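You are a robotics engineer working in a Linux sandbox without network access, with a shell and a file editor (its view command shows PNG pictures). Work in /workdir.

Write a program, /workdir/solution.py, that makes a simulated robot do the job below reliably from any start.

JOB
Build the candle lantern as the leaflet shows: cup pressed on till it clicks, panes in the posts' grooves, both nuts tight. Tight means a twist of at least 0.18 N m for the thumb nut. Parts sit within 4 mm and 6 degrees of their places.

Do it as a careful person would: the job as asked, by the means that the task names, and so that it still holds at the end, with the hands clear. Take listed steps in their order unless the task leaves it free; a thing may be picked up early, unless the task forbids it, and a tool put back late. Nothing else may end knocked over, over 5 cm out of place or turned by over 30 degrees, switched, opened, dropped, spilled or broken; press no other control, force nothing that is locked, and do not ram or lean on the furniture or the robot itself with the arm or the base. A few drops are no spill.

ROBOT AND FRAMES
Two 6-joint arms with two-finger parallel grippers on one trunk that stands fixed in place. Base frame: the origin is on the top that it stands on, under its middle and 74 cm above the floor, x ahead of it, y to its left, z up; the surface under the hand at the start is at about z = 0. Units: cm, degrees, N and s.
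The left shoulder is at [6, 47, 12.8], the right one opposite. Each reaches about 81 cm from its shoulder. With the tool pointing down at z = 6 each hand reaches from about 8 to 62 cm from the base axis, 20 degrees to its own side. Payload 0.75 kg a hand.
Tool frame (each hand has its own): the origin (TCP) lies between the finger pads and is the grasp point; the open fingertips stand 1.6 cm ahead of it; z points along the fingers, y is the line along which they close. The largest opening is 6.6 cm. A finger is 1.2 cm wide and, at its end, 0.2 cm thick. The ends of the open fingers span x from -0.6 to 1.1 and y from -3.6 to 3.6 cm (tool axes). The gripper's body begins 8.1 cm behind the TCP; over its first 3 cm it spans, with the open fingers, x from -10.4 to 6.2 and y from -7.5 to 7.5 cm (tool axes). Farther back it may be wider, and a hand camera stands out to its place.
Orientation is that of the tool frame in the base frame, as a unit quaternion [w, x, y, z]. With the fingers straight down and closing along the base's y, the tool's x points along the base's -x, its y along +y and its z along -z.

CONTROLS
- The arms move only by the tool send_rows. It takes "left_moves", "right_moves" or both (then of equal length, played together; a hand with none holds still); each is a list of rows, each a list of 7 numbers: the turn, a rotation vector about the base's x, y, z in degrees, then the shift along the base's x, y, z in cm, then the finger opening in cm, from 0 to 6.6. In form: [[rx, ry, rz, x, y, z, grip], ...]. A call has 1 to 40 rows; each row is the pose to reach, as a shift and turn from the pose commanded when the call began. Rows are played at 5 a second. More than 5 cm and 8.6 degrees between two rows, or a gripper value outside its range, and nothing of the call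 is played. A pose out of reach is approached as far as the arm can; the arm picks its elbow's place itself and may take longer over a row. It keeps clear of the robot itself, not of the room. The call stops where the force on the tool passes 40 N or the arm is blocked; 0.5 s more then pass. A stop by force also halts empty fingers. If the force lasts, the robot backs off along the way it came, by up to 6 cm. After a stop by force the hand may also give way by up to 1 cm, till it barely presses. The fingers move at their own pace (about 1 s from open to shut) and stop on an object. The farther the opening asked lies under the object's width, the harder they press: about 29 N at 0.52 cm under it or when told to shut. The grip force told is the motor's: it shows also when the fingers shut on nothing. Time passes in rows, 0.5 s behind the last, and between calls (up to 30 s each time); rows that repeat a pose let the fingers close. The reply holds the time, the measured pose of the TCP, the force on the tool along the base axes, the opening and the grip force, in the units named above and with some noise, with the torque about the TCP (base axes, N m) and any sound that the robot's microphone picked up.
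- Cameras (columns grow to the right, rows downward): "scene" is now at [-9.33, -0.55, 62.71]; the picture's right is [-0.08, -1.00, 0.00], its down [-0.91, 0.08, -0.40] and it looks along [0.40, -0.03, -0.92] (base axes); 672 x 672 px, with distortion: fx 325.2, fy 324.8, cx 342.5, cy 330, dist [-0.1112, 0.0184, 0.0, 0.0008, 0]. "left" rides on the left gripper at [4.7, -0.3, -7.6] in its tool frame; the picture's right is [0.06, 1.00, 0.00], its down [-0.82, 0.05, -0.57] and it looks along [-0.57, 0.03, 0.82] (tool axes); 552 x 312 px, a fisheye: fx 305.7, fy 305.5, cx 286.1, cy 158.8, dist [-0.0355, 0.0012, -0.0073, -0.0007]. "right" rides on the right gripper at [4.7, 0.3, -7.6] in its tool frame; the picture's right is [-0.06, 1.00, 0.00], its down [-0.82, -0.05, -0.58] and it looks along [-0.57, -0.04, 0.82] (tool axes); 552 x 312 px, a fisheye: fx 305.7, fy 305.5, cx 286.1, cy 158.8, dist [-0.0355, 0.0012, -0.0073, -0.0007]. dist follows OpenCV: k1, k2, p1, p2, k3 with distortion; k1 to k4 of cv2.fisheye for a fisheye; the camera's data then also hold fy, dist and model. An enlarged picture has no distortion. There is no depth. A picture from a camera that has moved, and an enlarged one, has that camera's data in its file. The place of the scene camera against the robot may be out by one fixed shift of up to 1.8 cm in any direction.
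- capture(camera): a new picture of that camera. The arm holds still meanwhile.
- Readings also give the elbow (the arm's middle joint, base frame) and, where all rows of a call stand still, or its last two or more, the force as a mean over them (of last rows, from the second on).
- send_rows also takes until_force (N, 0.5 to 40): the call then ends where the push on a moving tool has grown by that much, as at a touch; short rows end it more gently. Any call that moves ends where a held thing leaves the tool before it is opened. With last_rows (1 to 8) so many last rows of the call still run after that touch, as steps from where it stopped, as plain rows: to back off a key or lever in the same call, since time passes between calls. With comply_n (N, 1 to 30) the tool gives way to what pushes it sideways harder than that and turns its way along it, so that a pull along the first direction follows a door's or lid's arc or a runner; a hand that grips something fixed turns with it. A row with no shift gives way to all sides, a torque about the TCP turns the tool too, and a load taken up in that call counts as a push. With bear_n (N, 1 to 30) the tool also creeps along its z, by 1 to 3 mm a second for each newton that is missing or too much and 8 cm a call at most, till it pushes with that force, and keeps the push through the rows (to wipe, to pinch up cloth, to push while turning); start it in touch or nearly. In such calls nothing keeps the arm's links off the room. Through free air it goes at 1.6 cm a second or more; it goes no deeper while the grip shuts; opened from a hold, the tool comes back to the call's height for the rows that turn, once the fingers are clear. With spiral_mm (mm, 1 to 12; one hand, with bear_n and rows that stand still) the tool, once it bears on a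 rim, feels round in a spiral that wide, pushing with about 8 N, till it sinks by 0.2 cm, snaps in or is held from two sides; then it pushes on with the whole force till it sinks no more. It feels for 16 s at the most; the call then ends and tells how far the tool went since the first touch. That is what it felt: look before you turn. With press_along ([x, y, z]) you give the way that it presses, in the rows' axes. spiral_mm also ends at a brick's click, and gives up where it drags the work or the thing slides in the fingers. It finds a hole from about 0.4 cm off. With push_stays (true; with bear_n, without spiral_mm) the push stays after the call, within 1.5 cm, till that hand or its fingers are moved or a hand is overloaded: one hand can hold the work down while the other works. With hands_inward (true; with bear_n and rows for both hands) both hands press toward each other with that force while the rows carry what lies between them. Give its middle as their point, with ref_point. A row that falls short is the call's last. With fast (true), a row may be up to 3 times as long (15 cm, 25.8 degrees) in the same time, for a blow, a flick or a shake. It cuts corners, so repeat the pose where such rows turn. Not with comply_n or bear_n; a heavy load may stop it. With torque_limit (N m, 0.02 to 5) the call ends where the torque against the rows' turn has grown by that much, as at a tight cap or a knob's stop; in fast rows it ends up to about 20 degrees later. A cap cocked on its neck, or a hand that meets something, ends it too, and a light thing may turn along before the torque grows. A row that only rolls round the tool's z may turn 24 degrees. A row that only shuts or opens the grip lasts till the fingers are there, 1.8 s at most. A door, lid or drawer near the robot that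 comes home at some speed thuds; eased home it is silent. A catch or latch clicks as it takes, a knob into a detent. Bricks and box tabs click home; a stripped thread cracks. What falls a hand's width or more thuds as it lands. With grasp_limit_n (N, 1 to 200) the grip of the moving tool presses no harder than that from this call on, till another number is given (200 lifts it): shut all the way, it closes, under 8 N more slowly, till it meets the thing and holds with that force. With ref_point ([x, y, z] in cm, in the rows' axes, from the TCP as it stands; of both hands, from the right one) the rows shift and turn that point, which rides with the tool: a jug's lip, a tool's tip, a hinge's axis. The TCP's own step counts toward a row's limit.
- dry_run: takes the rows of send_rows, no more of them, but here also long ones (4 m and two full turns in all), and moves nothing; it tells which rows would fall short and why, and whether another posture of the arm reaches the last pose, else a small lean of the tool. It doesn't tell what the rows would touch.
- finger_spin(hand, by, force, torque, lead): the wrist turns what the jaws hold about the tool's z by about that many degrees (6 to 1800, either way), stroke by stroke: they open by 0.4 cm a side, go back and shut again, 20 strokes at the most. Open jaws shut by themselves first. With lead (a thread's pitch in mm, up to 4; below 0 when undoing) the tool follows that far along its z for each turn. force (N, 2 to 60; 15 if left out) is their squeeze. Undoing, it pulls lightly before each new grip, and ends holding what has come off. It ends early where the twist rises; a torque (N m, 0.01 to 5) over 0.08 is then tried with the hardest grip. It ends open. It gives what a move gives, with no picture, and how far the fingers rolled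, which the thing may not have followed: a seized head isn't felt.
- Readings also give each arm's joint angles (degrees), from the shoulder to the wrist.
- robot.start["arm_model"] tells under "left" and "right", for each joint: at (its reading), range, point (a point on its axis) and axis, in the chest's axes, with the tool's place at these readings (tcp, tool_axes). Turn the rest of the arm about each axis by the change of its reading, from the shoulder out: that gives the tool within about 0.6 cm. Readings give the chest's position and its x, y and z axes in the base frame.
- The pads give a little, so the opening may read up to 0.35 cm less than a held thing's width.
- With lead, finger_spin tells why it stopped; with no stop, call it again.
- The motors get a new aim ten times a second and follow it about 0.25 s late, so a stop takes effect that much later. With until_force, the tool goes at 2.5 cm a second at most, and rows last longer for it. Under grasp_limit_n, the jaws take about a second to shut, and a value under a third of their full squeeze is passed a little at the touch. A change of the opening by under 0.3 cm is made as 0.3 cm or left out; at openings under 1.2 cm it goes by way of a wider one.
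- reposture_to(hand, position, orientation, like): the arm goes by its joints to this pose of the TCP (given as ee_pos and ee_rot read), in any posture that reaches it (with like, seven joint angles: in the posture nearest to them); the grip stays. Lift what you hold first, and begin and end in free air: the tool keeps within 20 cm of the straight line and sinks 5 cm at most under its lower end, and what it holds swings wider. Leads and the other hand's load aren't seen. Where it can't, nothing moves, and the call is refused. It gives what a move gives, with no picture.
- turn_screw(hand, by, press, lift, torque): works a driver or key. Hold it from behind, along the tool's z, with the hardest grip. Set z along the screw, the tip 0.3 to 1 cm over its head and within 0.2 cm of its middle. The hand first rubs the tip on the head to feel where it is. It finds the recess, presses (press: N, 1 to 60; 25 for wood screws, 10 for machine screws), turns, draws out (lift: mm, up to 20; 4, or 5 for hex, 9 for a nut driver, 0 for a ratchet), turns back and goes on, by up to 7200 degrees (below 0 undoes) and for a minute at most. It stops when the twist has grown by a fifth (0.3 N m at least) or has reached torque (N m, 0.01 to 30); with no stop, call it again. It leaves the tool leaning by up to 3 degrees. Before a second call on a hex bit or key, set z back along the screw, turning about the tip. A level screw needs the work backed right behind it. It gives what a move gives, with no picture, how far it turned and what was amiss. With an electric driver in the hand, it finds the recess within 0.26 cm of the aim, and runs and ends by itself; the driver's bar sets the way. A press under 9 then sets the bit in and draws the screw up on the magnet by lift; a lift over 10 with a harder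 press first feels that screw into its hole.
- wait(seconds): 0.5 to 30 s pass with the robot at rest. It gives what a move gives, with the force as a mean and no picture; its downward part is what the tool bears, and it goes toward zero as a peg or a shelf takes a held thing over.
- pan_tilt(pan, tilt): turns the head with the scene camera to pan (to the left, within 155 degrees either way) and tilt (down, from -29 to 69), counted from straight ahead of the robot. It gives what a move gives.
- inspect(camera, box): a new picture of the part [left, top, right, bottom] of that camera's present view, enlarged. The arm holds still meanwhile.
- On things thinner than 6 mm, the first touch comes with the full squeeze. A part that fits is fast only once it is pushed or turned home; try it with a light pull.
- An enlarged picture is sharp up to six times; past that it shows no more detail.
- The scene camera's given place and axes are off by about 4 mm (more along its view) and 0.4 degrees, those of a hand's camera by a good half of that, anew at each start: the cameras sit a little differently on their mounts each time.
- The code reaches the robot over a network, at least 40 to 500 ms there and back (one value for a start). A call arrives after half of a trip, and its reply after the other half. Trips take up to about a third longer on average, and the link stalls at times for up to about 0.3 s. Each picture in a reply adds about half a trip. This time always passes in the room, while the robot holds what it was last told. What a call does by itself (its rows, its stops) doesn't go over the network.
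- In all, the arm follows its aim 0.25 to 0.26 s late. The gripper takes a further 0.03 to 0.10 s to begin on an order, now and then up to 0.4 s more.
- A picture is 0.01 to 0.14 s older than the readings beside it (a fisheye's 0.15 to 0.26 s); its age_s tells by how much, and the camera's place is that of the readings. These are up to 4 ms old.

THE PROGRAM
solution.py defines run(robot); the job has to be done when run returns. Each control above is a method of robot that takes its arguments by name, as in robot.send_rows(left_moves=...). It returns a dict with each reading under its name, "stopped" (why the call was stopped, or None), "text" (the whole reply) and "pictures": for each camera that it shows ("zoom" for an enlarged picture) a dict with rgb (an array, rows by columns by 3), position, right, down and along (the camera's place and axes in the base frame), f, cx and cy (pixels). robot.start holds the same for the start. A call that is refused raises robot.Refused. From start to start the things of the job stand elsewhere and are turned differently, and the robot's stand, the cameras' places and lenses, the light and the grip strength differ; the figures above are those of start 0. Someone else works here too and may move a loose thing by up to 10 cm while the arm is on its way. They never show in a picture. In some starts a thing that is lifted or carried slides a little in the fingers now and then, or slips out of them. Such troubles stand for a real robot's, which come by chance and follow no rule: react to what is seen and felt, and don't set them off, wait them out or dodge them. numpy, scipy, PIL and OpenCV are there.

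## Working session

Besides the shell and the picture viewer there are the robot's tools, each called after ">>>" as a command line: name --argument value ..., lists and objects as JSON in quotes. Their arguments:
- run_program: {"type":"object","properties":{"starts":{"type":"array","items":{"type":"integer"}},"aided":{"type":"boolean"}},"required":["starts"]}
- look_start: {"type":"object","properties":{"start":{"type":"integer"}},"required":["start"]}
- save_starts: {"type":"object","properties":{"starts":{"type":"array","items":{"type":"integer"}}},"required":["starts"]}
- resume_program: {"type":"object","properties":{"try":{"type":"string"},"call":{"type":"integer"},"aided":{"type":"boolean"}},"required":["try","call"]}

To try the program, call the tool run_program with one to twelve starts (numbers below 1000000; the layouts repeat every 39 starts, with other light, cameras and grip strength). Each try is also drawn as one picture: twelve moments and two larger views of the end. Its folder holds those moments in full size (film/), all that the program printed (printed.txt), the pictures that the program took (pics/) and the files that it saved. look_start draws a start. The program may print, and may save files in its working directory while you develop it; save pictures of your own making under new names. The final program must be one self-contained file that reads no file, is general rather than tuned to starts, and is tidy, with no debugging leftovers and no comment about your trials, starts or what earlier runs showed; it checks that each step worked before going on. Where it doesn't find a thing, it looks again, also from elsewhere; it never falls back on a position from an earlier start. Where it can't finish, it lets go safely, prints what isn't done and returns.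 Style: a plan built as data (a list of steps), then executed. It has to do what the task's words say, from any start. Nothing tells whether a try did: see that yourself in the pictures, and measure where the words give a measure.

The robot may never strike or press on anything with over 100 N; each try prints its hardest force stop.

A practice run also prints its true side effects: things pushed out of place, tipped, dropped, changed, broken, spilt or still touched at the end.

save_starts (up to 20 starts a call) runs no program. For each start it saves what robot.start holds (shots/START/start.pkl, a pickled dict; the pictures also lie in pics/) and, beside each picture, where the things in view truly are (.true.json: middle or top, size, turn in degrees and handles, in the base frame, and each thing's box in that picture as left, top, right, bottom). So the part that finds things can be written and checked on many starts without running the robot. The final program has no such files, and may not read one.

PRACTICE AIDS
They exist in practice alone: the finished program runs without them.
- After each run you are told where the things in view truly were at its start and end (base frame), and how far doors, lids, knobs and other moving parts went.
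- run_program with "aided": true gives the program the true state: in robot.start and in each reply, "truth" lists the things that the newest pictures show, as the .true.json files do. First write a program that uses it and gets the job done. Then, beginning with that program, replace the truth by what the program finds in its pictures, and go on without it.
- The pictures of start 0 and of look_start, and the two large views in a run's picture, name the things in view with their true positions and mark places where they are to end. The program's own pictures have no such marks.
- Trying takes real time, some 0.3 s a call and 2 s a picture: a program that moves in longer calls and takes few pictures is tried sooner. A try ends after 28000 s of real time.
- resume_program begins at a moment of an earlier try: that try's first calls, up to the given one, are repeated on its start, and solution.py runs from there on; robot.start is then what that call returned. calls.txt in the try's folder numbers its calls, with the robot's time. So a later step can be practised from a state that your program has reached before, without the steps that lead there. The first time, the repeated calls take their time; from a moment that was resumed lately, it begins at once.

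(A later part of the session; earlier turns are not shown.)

View /workdir/o.jpg

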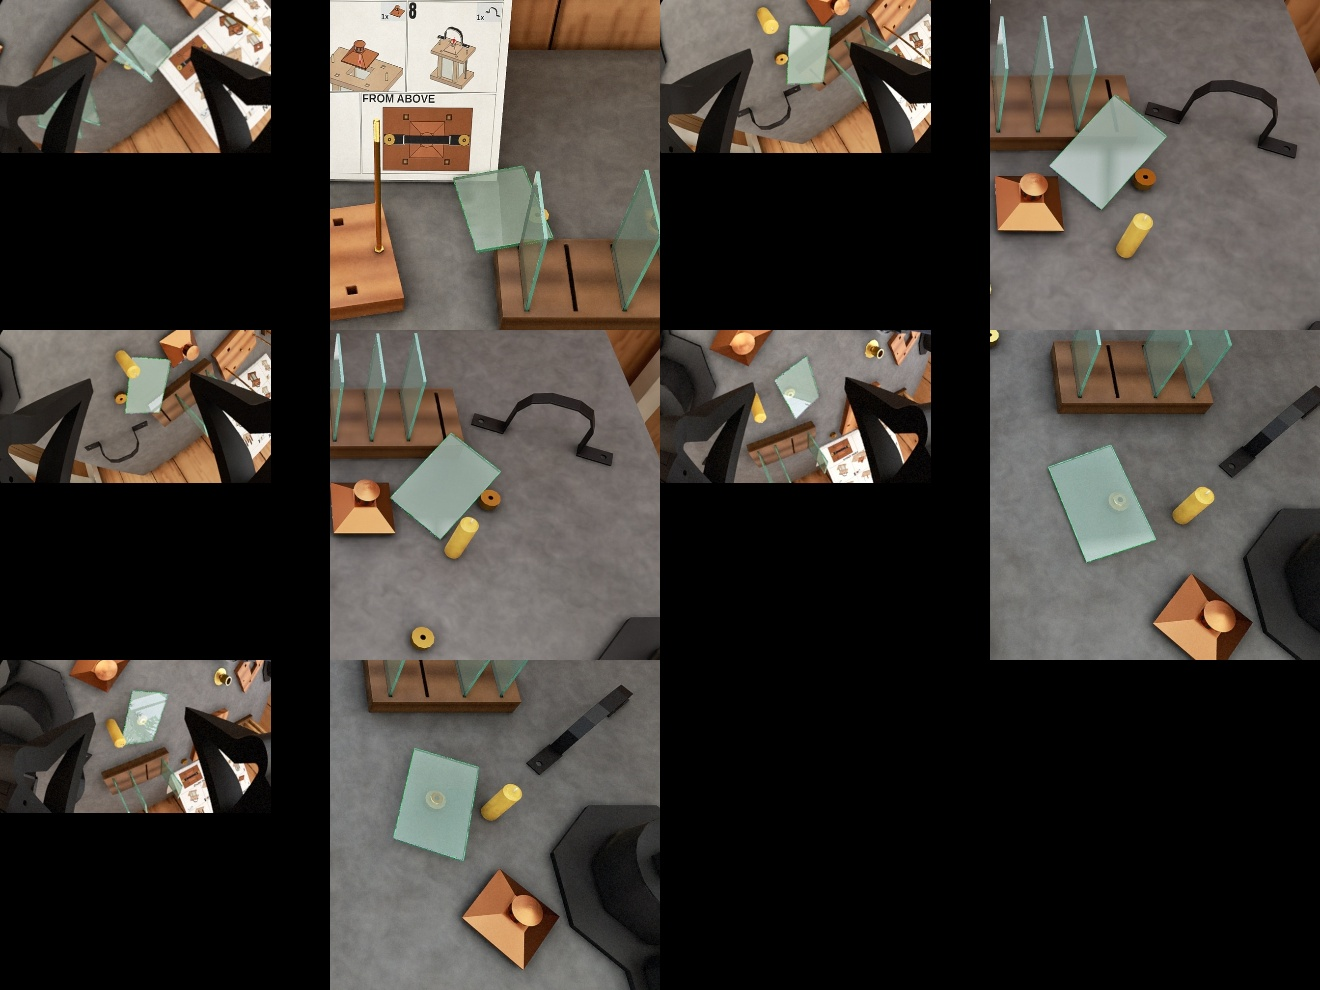

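```bash
cd /workdir; ls; wc -l src/*.py; cat build.py; cat sol_dev.py; cat solution.py
```

```text
__pycache__
build.py
cal5.pkl
cal5left.pkl
cal5right.pkl
dev.py
dry.py
dry_0.txt
dry_1.txt
dry_2.txt
dry_a.txt
dry_b.txt
dryall.sh
e1.py
e2.py
edit1.py
explib.py
final.py
harness.py
head.txt
kin0.py
layouts.json
mont.py
o.jpg
o1.txt
o2.txt
ov.py
parfit.py
pics
plot.py
runs
shots
sol_dev.py
solution.py
src
src_bak1
src_bak2
src_bak3
src_bak4
src_bak5
src_old
start0
t1.py
t10.py
t11.py
t12.py
t13.py
t14.py
t15.py
t16.py
t17.py
t18.py
t19.py
t2.py
t20.py
t21.py
t22.py
t23.py
t24.py
t25.py
t26.py
t27.py
t28.py
t29.py
t3.py
t30.py
t31.py
t32.py
t33.py
t4.py
t40.py
t41.py
t5.py
t6.py
t7.py
t8.py
t9.py
tab.py
tr.py
upgrade.py
x1.py
x_pane.py
    86 src/a_geom.py
   155 src/b_shape.py
   217 src/c_parts.py
   328 src/d_view.py
   149 src/e_kin.py
   226 src/f_arm.py
   110 src/g_plan.py
   184 src/h_sight.py
   102 src/i_hunt.py
   178 src/j_job.py
   349 src/k_move.py
   504 src/l_build.py
    66 src/l_fallen.py
   219 src/l_flat.py
    62 src/m_plan.py
  2935 total
"""concatenate src/*.py into final.py, without dev lines"""
import glob,re,ast,sys
text=''.join(open(f).read() for f in sorted(glob.glob('/workdir/src/*.py')))
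lines=[l for l in text.split('\n') if not re.match(r'\s*(log|spy)\(',l)]
head=open('/workdir/head.txt').read()
out=head+'\n'.join(lines)
tree=ast.parse(out)
assert 'log(' not in out and 'spy(' not in out
open('/workdir/final.py','w').write(out)
# unused names, long lines
for fn in ast.walk(tree):
    if isinstance(fn,ast.FunctionDef):
        st={n.id for n in ast.walk(fn) if isinstance(n,ast.Name) and isinstance(n.ctx,ast.Store)}|{a.arg for a in fn.args.args}
        ld={n.id for n in ast.walk(fn) if isinstance(n,ast.Name) and isinstance(n.ctx,ast.Load)}
        un=st-ld-{'_','self','cls'}
        if un: print('unused in',fn.name,un)
words=re.findall(r'\w+',out)
for n in ast.walk(tree):
    if isinstance(n,(ast.FunctionDef,ast.ClassDef)) and words.count(n.name)<2 and n.name not in('__init__','run'): print('never used',n.name)
for n in tree.body:
    if isinstance(n,ast.Assign):
        for t in ast.walk(n.targets[0]):
            if isinstance(t,ast.Name) and words.count(t.id)<2: print('never used',t.id)
long=[(i+1,len(l)) for i,l in enumerate(out.split('\n')) if len(l)>125]
print(len(out.split('\n')),'lines; long:',long)
import sys; sys.path.insert(0,'/workdir')
def run(robot):
    import harness as H
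    H.cv2.setNumThreads(1)
    b=H.main(robot,until='check the lantern')
    nuts=[s for s in H.LAST['seats'].values() if s.swing]
    if len(nuts)==2 and H.LAST.get('until'):
        for seat in nuts:
            arm,span=b.reach_nut(seat); b.wind_up(arm,seat,0.25); H.log('VERIFY',H.np.array(b.twist(arm,span,0.2)[0]))
        print('finished',H.carry_out(b,H.LAST['plan'][-1],2))
import sys; sys.path.insert(0,'/workdir')
def run(robot):
    import x1 as X, dev, traceback
    from x1 import np,log
    X.cv2.setNumThreads(1)
    dev.spy=X.dump_views
    b=X.main(robot,until='press the cup'); plan=X.LAST['plan']
    seed=int(abs(robot.start['left_ee_pos'][0]*1e3+robot.start['pictures']['scene']['f']*100))
    rng=np.random.default_rng(seed)
    kinds=[X.CORNER_POST,X.GLASS,X.STRAP]; rng.shuffle(kinds)
    for kind in kinds:
        try:
            part=X.drop(b,kind,rng)
            if not part: continue
            b.park(); X.save(b,plan,4,'dropped '+part.name)
            b.regroup(False); log('TRUE',X.true_astray())
            ok=X.carry_out(b,('tidy',X.Builder.tidy_up),4)
            b.regroup(True); b.sight.view(); log('RESULT',part.name,ok,part in b.things,'missing',[p.name for p in b.missing()],X.true_astray())
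            print(part.name,ok,part in b.things,len(X.true_astray()))
            for p in b.kit:
                if p.fallen(): p.rack=None; p.lost=False; X.dev.GIVEN.append(p)
        except X.Trouble as e:
            log('TROUBLE',e); b.regroup(False)
        except Exception:
            log(traceback.format_exc()); raise
```

```bash
cd /workdir; cat src/j_job.py src/i_hunt.py
```

```text
# ---------------------------------------------------------------- knowing the table

PARKED = np.array([0.0, -20.0, 80.0, 0.0, 120.0, 0.0])


def bearing_of(arm, place):
    outward = place - arm.linkage.shoulder
    return np.degrees(np.arctan2(outward[1], outward[0]))


class Workshop:
    """The robot, and what it knows of the table."""

    def __init__(self, robot):
        self.rig = Rig(robot)
        self.left, self.right = self.arms = self.rig.arms
        self.things = [*self.rig.bodies(), *[arm.pedestal for arm in self.arms]]
        self.sight = Sight(self.rig, self.things)
        self.things.append(Body("mast", mast_shape(self.sight.head.place)))
        self.kit = [Part(kind) for kind in LARGE + SMALL]
        self.kit += [Part(*item, rack) for rack in self.kit for item in rack.kind.stock]
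        self.deck, self.base, self.post_rack, self.pane_rack = self.kit[:4]

    def parts(self, *kinds):
        """The parts whose places are known."""
        return [part for part in self.kit if part in self.things and (part.kind in kinds or not kinds)]

    def missing(self, *kinds):
        return [part for part in self.kit
                if part not in self.things and part.parent is None and (part.kind in kinds or not kinds)]

    def family(self, part):
        return [part, *[other for other in self.kit if other is not part and other.rides_on(part)]]

    def forget(self, part):
        part.lost = True
        self.things[:] = [thing for thing in self.things if not thing.rides_on(part)]

    def other(self, arm):
        return self.right if arm is self.left else self.left

    def glazier(self):
        """The arm by the pane rack, which also does most of the steps after the panes."""
        return min(self.arms, key=lambda arm: length(self.pane_rack.place - arm.linkage.shoulder))

    def space(self, arm, without=(), also=(), **options):
        return Space(arm, [thing for thing in (*self.things, *also) if thing not in without], **options)

    def go(self, arm, joints, stride=3.5):
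        if joints is None:
            raise Trouble(f"the {arm.side} hand does not reach")
        self.rig.travel({arm: self.space(arm).route(joints)}, stride)

    def park(self, *arms):
        for arm in arms or self.arms:
            if np.abs(arm.joints - PARKED).max() > 4:
                self.go(arm, PARKED)

    def wake(self):
        """Take the hands up and aside, learn where their cameras sit, and turn the head to the table."""
        paths = {}
        for arm in self.arms:
            foot, outward = arm.linkage.shoulder * [1, 1, 0], (arm.hand.place - arm.linkage.shoulder) * [1, 1, 0]
            raised = arm.linkage.solve(pose(foot + outward * min(1, 41 / length(outward)) + 31 * Z, arm.hand.pose[:3, :3]))
            paths[arm] = [arm.joints if raised is None else raised, PARKED]
        self.rig.travel(paths, 3.0)
        for arm in self.arms:
            self.sight.find_fingers(arm, [View(self.rig.robot.start["pictures"][arm.side], arm.camera),
                                          self.sight.view(arm)])
        self.sight.turn_head(0, 62)

    def survey(self):
        view = self.sight.view()
        if self.sight.table is None:
            self.sight.find_table(view)
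        self.look_for(None, view, *LARGE)
        if self.sight.find_head(self.parts(*LARGE)) < self.sight.GOOD:
            raise Trouble("the large parts are not where they seemed")
        self.look_for(None, view)
        posts = self.parts(CORNER_POST)
        view = self.sight.view(None, outline_points(posts or [self.base]))
        for post in posts:
            self.sight.find_grooves(view, post)

    def look_for(self, arm, view, *kinds):
        for part in self.missing(*kinds):
            if not part.rack and self.sight.find(arm, view, self.family(part), part.kind.leans if part.lost else (0,)):
                self.things += self.family(part)
                part.askew = False

    def look_round(self):
        """Check that the things stand where they stood, and look for those that do not."""
        view = self.sight.view()
        for part in self.parts():
            if part.parent is None and not self.sight.still_there(view, self.family(part)):
                self.forget(part)
        self.look_for(None, view)

    def search(self, *kinds):
        """Look for missing parts: with the head, then with each hand's camera from above."""
        if self.missing(*kinds):
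            self.park()
            self.look_round()
        for x, y in ((50, -20), (30, -42), (50, -42), (20, -14), (50, 28), (48, 6), (22, 22)):
            if self.missing(*kinds):
                arm = self.left if y > 0 else self.right
                self.park(self.other(arm))
                for joints in self.viewpoints(arm, np.array([x, y, 0.0]), [0], (-15, 0, 15, 30)):
                    self.go(arm, joints)
                    self.look_for(arm, self.sight.view(arm))

    def peer(self, target, roll):
        """Point the camera of the nearest arm that can at a place; gives that arm and its picture."""
        for arm in sorted(self.arms, key=lambda arm: length(target - arm.linkage.shoulder)):
            self.park(self.other(arm))
            arm.opening = WIDE
            for joints in self.viewpoints(arm, target, (roll, -roll, roll / 2), (25, 10, 40, -5, 55)):
                self.go(arm, joints)
                view, known = self.sight.view(arm), sorted(self.parts(), key=lambda part: length(part.place - target))
                self.sight.measure(arm, [view], known[:8], [], least=0.0, rest=0.45)
                return arm, view
        raise Trouble("no hand gets a look at a fallen part")

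    def hunt(self, part):
        """Look round the place where a part was lost, till two looks from different sides agree on how it lies."""
        last_place, middle = part.place * [1, 1, 0], part.shape.bounds[0]
        self.park()
        hints = [apply(frame, middle) for frame in Hunt(self.sight, [self.sight.view()], part).poses()[:2]]
        for target in (*hints, last_place):
            self.park()
            overview, sighted = self.sight.view(None, target + oblong(13, 13, 2)), []
            for roll in (0, 70, -70, 20):
                arm, view = self.peer(target, roll)
                spy(self, arm, [view, overview], part)
                if not Hunt(self.sight, [view, overview], part).find(arm, sighted):
                    break
                target, before = apply(part.pose, middle), target
                if sighted and length(target - before) < 0.8:
                    self.things.append(part)
                    part.askew = True
                    return
                sighted = [part.pose]
        part.pose = pose(last_place)

    def viewpoints(self, arm, target, rolls, tilts=(10, 25, 40, 55)):
        """Postures from which the arm's camera looks at a point, one for each roll of the tool."""
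        space, bearing = self.space(arm), bearing_of(arm, target)
        for roll in rolls:
            for tilt, distance in product(tilts, (32, 36, 40)):
                axes = hand_down(bearing, tilt) @ rot(roll * Z)
                place = target - axes @ (distance * np.array([-0.45, 0, 0.89]) + arm.mount[:3, 3])
                joints = arm.linkage.solve(pose(place, axes))
                if place[2] > 16 and space.clearance(joints) >= FAR - 0.5:
                    yield joints
                    break

    def calibrate(self):
        """Learn the errors of both arms by looking, from several sides, at large things whose poses are known."""
        for arm in self.arms:
            self.park(self.other(arm))
            anchors = sorted(self.parts(BASE, TOP_FRAME, PANE_RACK), key=lambda part: (
                part is not self.base, length(part.place - arm.linkage.shoulder)))
            looks = 0
            for anchor, rolls in zip(anchors, ((0, -80, 80, 160), (0, 90))):
                for joints in self.viewpoints(arm, anchor.place + 3 * Z, rolls):
                    self.go(arm, joints)
                    looks += bool(self.sight.measure(arm, [self.sight.view(arm)], [anchor], [on_table(anchor, 0.05, 0.1)]))
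            if looks < 4:
                raise Trouble(f"the {arm.side} camera does not see the parts where the head saw them")
        shift = np.mean([arm.linkage.errors[10:13] for arm in self.arms], 0) * [1, 1, 0]
        for body in (self.sight.head, *[thing for thing in self.things if thing.name == "leaflet"], *self.kit):
            if body.parent is None:
                body.pose = shifted(body.pose, -shift)
        for arm in self.arms:
            arm.linkage.errors[10:13] -= shift
            arm.stand(arm.joints)


# ---------------------------------------------------------------- finding a part that has fallen

def anyhow(part, shift, turn):
    """A part that may lie on other things can be out in every way."""
    return Loose(part, shift, turn, part.shape.bounds[0])


class Hunt:
    """Finds a part, however it lies: random poses are bred till they fill the patches of its colour in some views."""

    def __init__(self, sight, views, part):
        self.sight, self.views, self.part, self.random = sight, views, part, np.random.default_rng(0)
        shape, self.middle = part.shape, part.shape.bounds[0]
        self.hull = np.vstack(shape.corners) - self.middle
        self.filling = shape.filling[:24] - self.middle
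        sizes = length(shape.edges[:, 3:6] - shape.edges[:, :3]) * shape.edges[:, 13]
        self.edges = shape.edges[np.searchsorted(np.cumsum(sizes) / sizes.sum(), (np.arange(72) + 0.5) / 72)]
        shares = (np.arange(72) * 0.618 % 1)[:, None]
        self.marks = self.edges[:, :3] * shares + self.edges[:, 3:6] * (1 - shares) - self.middle
        self.layers = []
        for view in views:
            covered, tint = view.cover(sight.things, part.shape.clear), view.tint(part.kind.tint, sight.things)
            floor = view.on_level(np.argwhere(np.ones_like(covered))[:, ::-1], 0).reshape(*covered.shape, 3)
            layer = np.where(covered | (tint & ~sight.over_table(floor)), 0.4, tint).astype(np.float32)
            layer[[0, -1]] = layer[:, [0, -1]] = 0.4
            self.layers.append(layer)

    def lowest(self, axes):
        return -(axes[:, 2] @ self.hull.T).min(1)

    def seeds(self, view, layer, count=25000):
        """Middles and axes of likely stances, each with some point on a pixel of the part's colour."""
        random, free = self.random, cv2.erode((layer == 1).astype(np.uint8), np.ones((3, 3), np.uint8))
        pixels = np.argwhere(free)[:, ::-1]
        if len(pixels) < 10:
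            return np.zeros((0, 3)), np.zeros((0, 3, 3))
        odd = random.random((3, count)) < [[0.6], [0.3], [0.35]]
        leans = np.where(odd[0], random.uniform(0, 120, count), random.choice([90, *self.part.kind.leans], count))
        rolls = 90 * random.integers(4, size=count) + odd[1] * random.uniform(-45, 45, count)
        axes = Rotation.from_euler("ZYZ", np.c_[random.uniform(0, 360, count), leans, rolls], degrees=True).as_matrix()
        levers = np.einsum("nij,nj->ni", axes, random.choice(self.filling, count))
        heights = self.lowest(axes) + odd[2] * random.uniform(0, 3, count)
        middles = view.on_level(random.choice(pixels, count), heights + levers[:, 2]) - levers
        near = length((middles - self.part.place)[:, :2]) < 40
        return middles[near], axes[near]

    def fill(self, middles, axes):
        points = middles[:, None] + self.filling @ axes.transpose(0, 2, 1)
        return np.mean([view.read(layer, points).mean(1) for view, layer in zip(self.views, self.layers)], 0)

    def outline(self, middles, axes, blur):
        """How well the edges that face the cameras lie on the pictures' edges."""
        turned, scores = axes.transpose(0, 2, 1), []
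        points, ways = middles[:, None] + self.marks @ turned, unit(self.edges[:, 3:6] - self.edges[:, :3]) @ turned
        for view in self.views:
            one, other = [np.sum((view.camera.place - points) * (self.edges[:, k:k + 3] @ turned), -1) > 0 for k in (6, 9)]
            shown = np.where(self.edges[:, 12] > 0, one != other, one | other)
            scores.append(np.sum(view.edge_scores(*view.normals(points, ways), blur) * shown, 1) / shown.sum(1).clip(1))
        return np.mean(scores, 0)

    def distinct(self, middles, axes, scores, count):
        """The best poses that are unlike each other and do not lie within other things."""
        kept, others = [], [thing for thing in self.sight.things if isinstance(thing, Part)]
        spans = np.einsum("nij,j,nkj->nik", axes, self.part.shape.bounds[1], axes).reshape(-1, 9)
        marks = np.c_[middles, spans / 2]
        for k in np.argsort(-scores)[:1500]:
            if len(kept) < count and np.all(length(marks[kept] - marks[k]) > 1.2):
                points = middles[k] + self.filling @ axes[k].T
                if all(np.mean(thing.shape.distances(apply(inv(thing.pose), points)) < 0) < 0.25 for thing in others):
                    kept.append(k)
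        return middles[kept], axes[kept]

    def poses(self):
        """The few likeliest poses."""
        middles, axes = map(np.concatenate, zip(*map(self.seeds, self.views, self.layers)))
        middles, axes = self.distinct(middles, axes, self.fill(middles, axes), 60)
        for stride, blur in ((1.0, 8), (0.8, 8), (0.6, 8), (0.5, 4), (0.35, 4), (0.25, 4), (0.15, 2)) * bool(len(axes)):
            steps = stride * self.random.standard_normal((len(axes), 40, 6)) * [1, 1, 0.6, 0.1, 0.1, 0.1]
            steps[:, 0] = 0
            middles = (middles[:, None] + steps[..., :3]).reshape(-1, 3)
            axes = Rotation.from_rotvec(steps[..., 3:].reshape(-1, 3)).as_matrix() @ np.repeat(axes, 40, 0)
            middles[:, 2] = np.maximum(middles[:, 2], self.lowest(axes))
            scores = (self.fill(middles, axes) + self.outline(middles, axes, blur)).reshape(-1, 40)
            best = 40 * np.arange(len(scores)) + scores.argmax(1)
            middles, axes = self.distinct(middles[best], axes[best], scores.max(1), 6 if blur == 2 else 40)
        return [pose(middle, turn) @ pose(-self.middle) for middle, turn in zip(middles, axes)]

    def find(self, arm, sighted):
        """Put the part where it fits best, maybe near a pose at which it has been sighted; gives whether it is found."""
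        part, lost_at, ranked = self.part, self.part.pose, []
        for part.pose in sighted + self.poses():
            fit = Fit(self.views, [part], [anyhow(part, 0.5, 4)], self.sight.screens()).search(800, 2)
            fill = self.fill(apply(part.pose, self.middle)[None], part.pose[None, :3, :3])[0]
            log('hunt', part.name, round(fit.quality(), 2), round(fill, 2), round(fit.seen[part]), apply(part.pose, self.middle), lean_of(part.pose).round())
            ranked.append((fit.quality() + fill, part.pose))
        score, part.pose = max(ranked, key=lambda item: item[0], default=(0, lost_at))
        if score > 1.0 and self.sight.measure(arm, self.views, [part], [anyhow(part, 0.4, 3)]):
            return True
        part.pose = lost_at
        return False
```

```bash
cd /workdir; cat src/k_move.py
```

```text
# ---------------------------------------------------------------- moving parts about

TILTS = (0, 15, -15, 30, -30, 42)
LEANS = (0, 6, -6, 12, -12)
LANTERN = lantern_shape()


class Way:
    """How a part gets somewhere: by which arm, with which pose of the tool on it, and to which pose."""

    def __init__(self, cost, part, arm, grip, goal):
        self.cost, self.part, self.arm, self.grip, self.goal = cost, part, arm, grip, goal


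def cheapest(ways):
    return min((way for way in ways if way and way.cost < np.inf), key=lambda way: way.cost, default=None)


class Mover(Workshop):

    def grip_cost(self, space, kind, tool, rise):
        """How awkward it is to have the tool at a part, and to come and go there; infinite where it cannot be."""
        postures = []
        if apply(tool, space.hand.cloud)[:, 2].min() < 0.1:
            return np.inf
        for frame in (tool, kind.clear_of(tool), shifted(tool, rise * Z)):
            postures.append(space.linkage.solve(frame))
            if postures[-1] is None or abs(postures[-1][5] - postures[0][5]) > 45:
                return np.inf
        clearance = min(space.clearance(joints, table=False) for joints in postures)
        if clearance < 0.2:
            return np.inf
        cramped = max(0, 12.5 - length((apply(tool, space.hand.cloud) - space.linkage.shoulder)[:, :2]).min())
        failures = sum(length(offset(tool, other) * [1, 1, 1, 0.1, 0.1, 0.1]) < 2 for other in space.arm.failed)
        return 1 / clearance + (postures[0][5] / 180)**2 + (postures[0][3] / 45)**2 + cramped / 2 + failures

    def way(self, part, goal, rise=2.5, tilts=LEANS):
        """The best way to take a part from where it stands to goal, turned any way that looks the same."""
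        kind, ways = part.kind, []
        for arm in self.arms:
            space, costs = self.space(arm, [part, *self.rig.bodies()], opening=kind.opening), {}

            def cost(tool, height):
                key = (np.round(tool, 2) + 0.0).tobytes()
                if key not in costs:
                    costs[key] = self.grip_cost(space, kind, tool, height)
                return costs[key]

            for tilt in tilts:
                for grip in kind.grips(tilt):
                    taking = cost(part.pose @ grip, self.lift_for(part)) + (tilt / 20)**2
                    for turn in np.arange(0, 360, kind.period) if taking < np.inf else ():
                        turned = goal @ flat(0, 0, turn)
                        ways.append(Way(taking + cost(turned @ grip, rise), part, arm, grip, turned))
                if cheapest(way for way in ways if way.arm is arm):
                    break
        return cheapest(ways)

    def takes(self, arm, part, frame, site):
        """Whether an arm could take a part at this pose from straight above, with the lantern built at a site."""
        space = self.space(arm, [part, *self.rig.bodies(), *self.family(self.base)],
                           [Body("lantern", LANTERN, site)], opening=part.kind.opening)
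        return any(self.grip_cost(space, part.kind, frame @ grip, 2.5) < 1.5 for grip in part.kind.grips(0))

    def gets_at(self, part, also=()):
        """Whether some hand can take a part where it stands, also among further things."""
        spaces = [self.space(arm, [part, *self.rig.bodies()], also, opening=part.kind.opening) for arm in self.arms]
        return any(self.grip_cost(space, part.kind, part.pose @ grip, 2.5) < np.inf
                   for tilt in TILTS for space in spaces for grip in part.kind.grips(tilt))

    def lift_for(self, part):
        return 3.5 if part.rack or part.parent else 2.5

    # ------------------------------------------------------------ taking and letting go

    def spot(self, arm, part, shift):
        """Look with an arm's camera at a part that stands in a rack or on the table, or lies askew."""
        views, bodies, loose = [self.sight.view(arm)], [part], [on_table(part, shift, 4 * shift)]
        if part.parent:
            bodies, loose = [part, part.parent], [Loose(part, 0.05, 1.0), on_table(part.parent, shift / 2, shift)]
        elif part.askew:
            views, loose = [*views, self.sight.view(None, outline_points([part]))], [anyhow(part, shift, 4 * shift)]
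        if not self.sight.measure(arm, views, bodies, loose):
            raise Trouble(f"the {part.name} is not where it was")
        if part.kind is CORNER_POST and part.parent and self.sight.find_grooves(views[0], part):
            raise Trouble("the post's grooves face another way")

    def hover(self, arm, tools):
        """Go to the first of these poses that is in reach and clear of things."""
        self.park(self.other(arm))
        space = self.space(arm)
        postures = [arm.linkage.solve(tool, Linkage.STRETCH + 0.4) for tool in tools]
        self.go(arm, next((joints for joints in postures if space.clearance(joints) > 0.5), postures[-1]))

    def pick(self, way):
        part, arm, grip = way.part, way.arm, way.grip
        kind, rig = part.kind, self.rig
        arm.opening = kind.opening
        self.hover(arm, [kind.clear_of(part.pose @ grip, spare) for spare in (4.5, 3.0, 1.8, 0.8)])
        self.spot(arm, part, 0.6)
        arm.failed.append(part.pose @ grip)
        rig.slide(arm, kind.clear_of(part.pose @ grip, 0.5))
        rig.settle(arm, kind.clear_of(part.pose @ grip, 0.5), within=0.15)
        self.spot(arm, part, 0.15)
        tool = part.pose @ grip
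        rig.slide(arm, tool @ pose(-0.8 * Z), 1.0)
        if rig.creep(arm, tool, step=0.4, way=tool[:3, 2]) > 0.4:
            raise Trouble(f"the fingers do not get round the {part.name}")
        rig.settle(arm, tool, within=0.1)
        self.close_on(arm, part, grip)

    def close_on(self, arm, part, grip):
        """Shut the fingers on a part, and lift it."""
        kind, rig = part.kind, self.rig
        rig.grip([arm], 0.0)
        if not kind.width_in(grip) * 0.7 - 0.12 < arm.width < kind.width_in(grip) + 0.3:
            raise Trouble(f"the fingers missed the {part.name}")
        del arm.failed[-1:]
        lift, held_at = self.lift_for(part), pose(kind.point)
        slack = offset(inv(arm.hand.pose) @ part.pose @ grip @ held_at, held_at) * [1, 0, 1, 0, 1, 0]
        part.grip, part.home, part.askew = grip, (part.parent, part.local), False
        part.parent, arm.held = arm.hand, part
        part.local = moved(held_at, slack) @ inv(held_at) @ inv(grip)
        rig.slide(arm, shifted(arm.hand.pose, lift * Z), 0.8)

    def in_hand(self, arm, slack=1.0):
        """The held part, as loose as the fingers leave it."""
        part = arm.held
        pivot = apply(inv(part.local), part.kind.point)
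        return Loose(part, np.array([0.15, 0.04, 0.15]) * slack, np.array([0.4, 1.5, 0.4]) * slack, pivot,
                     arm.hand.pose[:3, :3])

    def sunk(self, part):
        """How far a held part has slid down from where it was gripped."""
        return (apply(inv(part.local), part.kind.point) - apply(part.grip, part.kind.point))[2]

    def look_in_hand(self, arm):
        """Find how the held part lies in the fingers, where it may have slid down, swung or sagged."""
        part, pivot = arm.held, pose(arm.held.kind.point)
        points, first, down = outline_points([part]), part.local, -part.pose[2, :3]
        views = [self.sight.view(arm), self.sight.view(None, np.r_[points, points - part.kind.overlap * Z])]
        places = [first @ pose(drop * down) for drop in np.arange(0, part.kind.overlap, 0.9) - self.sunk(part)]
        quality = self.sight.likeliest(views, part, places, lambda: self.in_hand(arm, 2.5))
        best = part.local
        for swing in [angle * side * axis for angle in (9, 18) for axis in (Y, X * 0.7) for side in (1, -1)]:
            if quality > 0.66:
                break
            places = [pivot @ pose(axes=rot(swing)) @ inv(pivot) @ best @ pose(drop * down) for drop in (0, 1.2, -1.2)]
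            quality = self.sight.likeliest(views, part, [part.local, *places], lambda: self.in_hand(arm, 2.5))
        log('INHAND', part.name, 'sunk %.2f' % self.sunk(part), offset(part.local, first), round(quality, 2))
        if quality < 0.4:
            part.local = first
            raise Trouble(f"the {part.name} is not to be seen in the fingers")

    def bring(self, arm, goal):
        """Take the held part near a goal, with room under it in case it slides, and look how it lies."""
        part, sag = arm.held, arm.held.kind.overlap - self.sunk(arm.held) - 0.8
        self.park(self.other(arm))
        inward = unit((arm.linkage.shoulder - goal[:3, 3]) * [1, 1, 0])
        for room in (max(sag, 1.5), 0.0):
            space = self.space(arm, sag=room)
            postures = (arm.linkage.solve(shifted(goal, aside * inward + rise * Z) @ inv(part.local))
                        for aside in range(0, 21, 4) for rise in (room + 1.5, room + 0.5, room / 2, 0.0))
            try:
                route = space.route(next(joints for joints in postures if space.clearance(joints) > 1.2))
            except (Trouble, StopIteration):
                continue
            self.rig.travel({arm: route}, 3.5)
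            break
        self.look_in_hand(arm)

    def lower(self, arm, goal):
        """Bring the held part down at goal till it rests there."""
        part = arm.held

        def tool(height):
            return shifted(goal, height * Z) @ inv(part.local)

        self.bring(arm, shifted(goal, 3.5 * Z))
        self.hover(arm, [tool(3.5), tool(2.5)])
        self.rig.creep(arm, tool(0.8), part.local[:3, 3], 1.0)
        self.rig.creep(arm, tool(-1.0), part.local[:3, 3], 0.25)

    def release(self, arm, parent=None):
        part = arm.held
        part.attach(parent)
        arm.held = None
        self.rig.grip([arm], part.kind.opening)
        self.rig.slide(arm, part.kind.clear_of(arm.hand.pose), 1.0)

    def put_down(self, arm, goal):
        part = arm.held
        self.lower(arm, goal)
        self.release(arm)
        part.pose = shifted(goal, (part.place - goal[:3, 3]) * [1, 1, 0])
        self.spot(arm, part, 0.4)

    def grip_anew(self, arm):
        """Stand the held part on the table, and slide the eased fingers back to where they had gripped it."""
        part, rig, space = arm.held, self.rig, self.space(arm, [arm.held])
        spots = (spot @ part.kind.resting(np.eye(3)) for spot in self.free_spots(part, arm))
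        spot = next((spot for spot in spots if all(self.grip_cost(space, part.kind, spot @ grip, 3.5) < 3
                                                   for grip in (part.grip, inv(part.local)))), None)
        if spot is None:
            raise Trouble(f"there is no room to grip the {part.name} anew")
        self.lower(arm, spot)
        tool = part.pose @ part.grip
        rig.grip([arm], 0.0, grasp_limit_n=1.5)
        try:
            rig.creep(arm, tool, step=0.4)
        finally:
            rig.grip([arm], 0.0, grasp_limit_n=200)
        part.local = inv(part.grip)
        rig.slide(arm, shifted(arm.hand.pose, 2.5 * Z), 0.8)

    # ------------------------------------------------------------ making room

    def free_spots(self, part, arm, keep_out=()):
        """Poses on the table where a part is in nobody's way and within an arm's easy reach, nearest first."""
        middle = 0.44 * self.other(self.glazier()).pedestal.place + 0.56 * self.glazier().pedestal.place + 10 * X
        places = np.mgrid[8:52:2.0, -50:50:2.0, 0:1].reshape(3, -1).T
        reach = arm.linkage.stretch(places + (part.kind.height + 4) * Z)
        easy = (reach < 57.5) & (length((places - arm.linkage.shoulder)[:, :2]) > 24)
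        crowding = (17 + part.shape.bounds[1][0] / 1.5 - length(places - middle)).clip(0)
        costs = length(places - part.place) + 8 * crowding + 3 * (reach - 53).clip(0)
        others = [(thing.shape.block_around if isinstance(thing, Part) else thing.shape, thing.pose)
                  for thing in self.things if thing not in (part, *self.rig.bodies())]
        others += [(BASE.shape.block_around, frame) for frame in keep_out]
        for place in places[easy][np.argsort(costs[easy])]:
            for turn in [0] if part.kind.round else (0, 45, 90, 135):
                frame = flat(*place[:2], yaw_of(part.pose) + turn)
                if self.sight.over_table(place, 8) and all(gap(part.shape.block_around, frame, *other) > 2.9
                                                           for other in others):
                    yield frame

    def shift(self, part, arm, keep_out=()):
        """Move a part to a free spot at which an arm can take it; keep_out are poses that the base will pass."""
        ways, tried = [], []
        for goal in self.free_spots(part, arm, keep_out):
            if (all(length(goal[:3, 3] - place) > 3.5 for place in tried)
                    and self.takes(arm, part, goal, keep_out[-1] if keep_out else self.base.pose)):
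                tried.append(goal[:3, 3])
                ways.append(self.way(part, goal, tilts=TILTS))
                if len(tried) == 20 or (cheapest(ways) and cheapest(ways).cost < 2 + len(tried) / 3):
                    break
        way = cheapest(ways)
        if not way:
            raise Trouble(f"there is no way to move the {part.name}")
        log('SHIFT', part.name, way.arm.side, round(way.cost, 1), part.place[:2].round(), way.goal[:2, 3])
        self.pick(way)
        self.put_down(way.arm, way.goal)

    # ------------------------------------------------------------ moving the base

    def look_at_base(self, arm):
        views = [self.sight.view(None, outline_points([self.base]))] + ([self.sight.view(arm)] if arm else [])
        if not self.sight.measure(arm, views, self.family(self.base), [on_table(self.base, 0.4, 1.5)]):
            raise Trouble("the base is not where it should be")

    def carry_base(self, carry):
        rig, base = self.rig, self.base
        for arm in self.arms:
            arm.opening = 3.0
            self.go(arm, arm.linkage.solve(carry.tool(arm, base.pose) @ pose(-5.5 * Z)))
            self.look_at_base(arm)
        for arm in self.arms:
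            self.look_at_base(arm)
            rig.slide(arm, carry.tool(arm, base.pose))
            rig.settle(arm, carry.tool(arm, base.pose), within=0.1)
        rig.grip(self.arms, 0.0)
        if any(abs(arm.width - 0.5) > 0.3 for arm in self.arms):
            raise Trouble("the fingers missed a rod")
        poses, paths = carry.poses, {}
        for arm in self.arms:
            slack = inv(carry.tool(arm, poses[0])) @ arm.hand.pose
            paths[arm] = [arm.linkage.solve(carry.tool(arm, frame) @ slack, 60) for frame in poses[1:]]
            if any(joints is None for joints in paths[arm]):
                raise Trouble(f"the {arm.side} hand does not reach")
        for leg, stride, end in ((slice(1), 0.5, 1), (slice(1, -1), 1.2, -2), (slice(-1, None), 0.4, -1)):
            rig.travel({arm: path[leg] for arm, path in paths.items()}, stride)
            base.pose = poses[end]
        rig.travel({arm: path[-1:] for arm, path in paths.items()})
        rig.grip(self.arms, 3.0)
        rig.travel({arm: [arm.linkage.solve(arm.hand.pose @ pose(-5.5 * Z))] for arm in self.arms}, 1.0)
        self.look_at_base(None)


class Carry:
    """A way for both hands to carry the base, each by the top of a rod, to another site."""

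    HOLDS = sorted(product((0, -25, 25), (35, 22, 52, 68)), key=lambda hold: abs(hold[0]) / 2 + abs(hold[1] - 35))

    def __init__(self, shop, site, side, turn, lift, turning):
        self.shop, self.site, self.turn, self.lift = shop, site, turn, lift
        self.sides, self.holds = dict(zip(shop.arms, (side, -side))), {}
        start, (early, late) = shop.base.pose, turning
        shift = site[:3, 3] - start[:3, 3]
        shares = np.linspace(0, 1, int(length(shift) / 2.5 + abs(turn) / 10) + 2)
        high = [moved(start, np.r_[shift * share + lift * Z, turn * np.clip((share - early) / (late - early), 0, 1) * Z])
                for share in shares]
        self.poses = [start, *high, shifted(high[-1], -lift * Z)]

    @classmethod
    def options(cls, shop, site):
        """The left hand takes the rod that ends up on its side."""
        turns = [(side, yaw_of(site) % 180 - 90 - wrap(yaw_of(shop.base.pose) - 90 * side)) for side in (1, -1)]
        for lift, (side, turn), turning in product((1.5, 3.5, 6.0), sorted(turns, key=lambda item: abs(item[1])),
                                                   ((0, 1), (0.5, 1), (0, 0.5))):
            if abs(turn) < 130:
                yield cls(shop, site, side, turn, lift, turning)

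    def tool(self, arm, base_pose, hold=None):
        """The tool at its rod; a hold is the fingers' heading against the arm's own, and their tilt."""
        place, (heading, tilt) = apply(base_pose, (self.sides[arm] * ROD, 0, ROD_TOP - 1.5)), hold or self.holds[arm]
        return pose(place, hand_down(bearing_of(arm, place) + heading, tilt)) @ pose((-PAD, 0, -0.2))

    def in_the_way(self):
        """The things that the base would come too near."""
        shop, found = self.shop, []
        for thing in shop.things:
            if thing not in shop.rig.bodies() and not thing.rides_on(shop.base):
                gaps = [gap(BASE.shape, frame, thing.shape, thing.pose) for frame in self.poses]
                if gaps[-1] < 1.3 or min(gaps[2:-1]) < min(1.2, gaps[1] - 0.05):
                    found.append(thing)
        return found

    def tracks(self, arm, without):
        """The holds that an arm can keep all the way, each with the poses of its tool."""
        shop, load, ends = self.shop, self.shop.family(self.shop.base), [self.poses[0], self.poses[-1]]
        space = shop.space(arm, [*load, *without, *shop.rig.bodies()], opening=3.0)
        for hold in self.HOLDS:
            tools = ([self.tool(arm, frame, hold) @ pose(-5.5 * Z) for frame in ends]
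                     + [self.tool(arm, frame, hold) for frame in self.poses])
            if (all(arm.linkage.allowed(arm.linkage.joints_told(tool, 57.5), 8) for tool in tools)
                    and all(gap(space.hand, tool, part.shape, frame @ part.local) > 0.5
                            for frame, tool in zip(ends + self.poses, tools) for part in load[1:])
                    and all(space.clearance(arm.linkage.solve(tool)) > 1.0 for tool in tools)):
                yield hold, tools

    def find_holds(self, without):
        """Choose holds with which the hands keep clear of each other; gives whether there are any."""
        hand, (left, right) = hand_shape(3.0), self.shop.arms
        for (one, tools), (other, others) in product(*[islice(self.tracks(arm, without), 5) for arm in (left, right)]):
            if all(gap(hand, a, hand, b) > 1.5 for a, b in zip(tools, others)):
                self.holds = {left: one, right: other}
                return True
        return False
```

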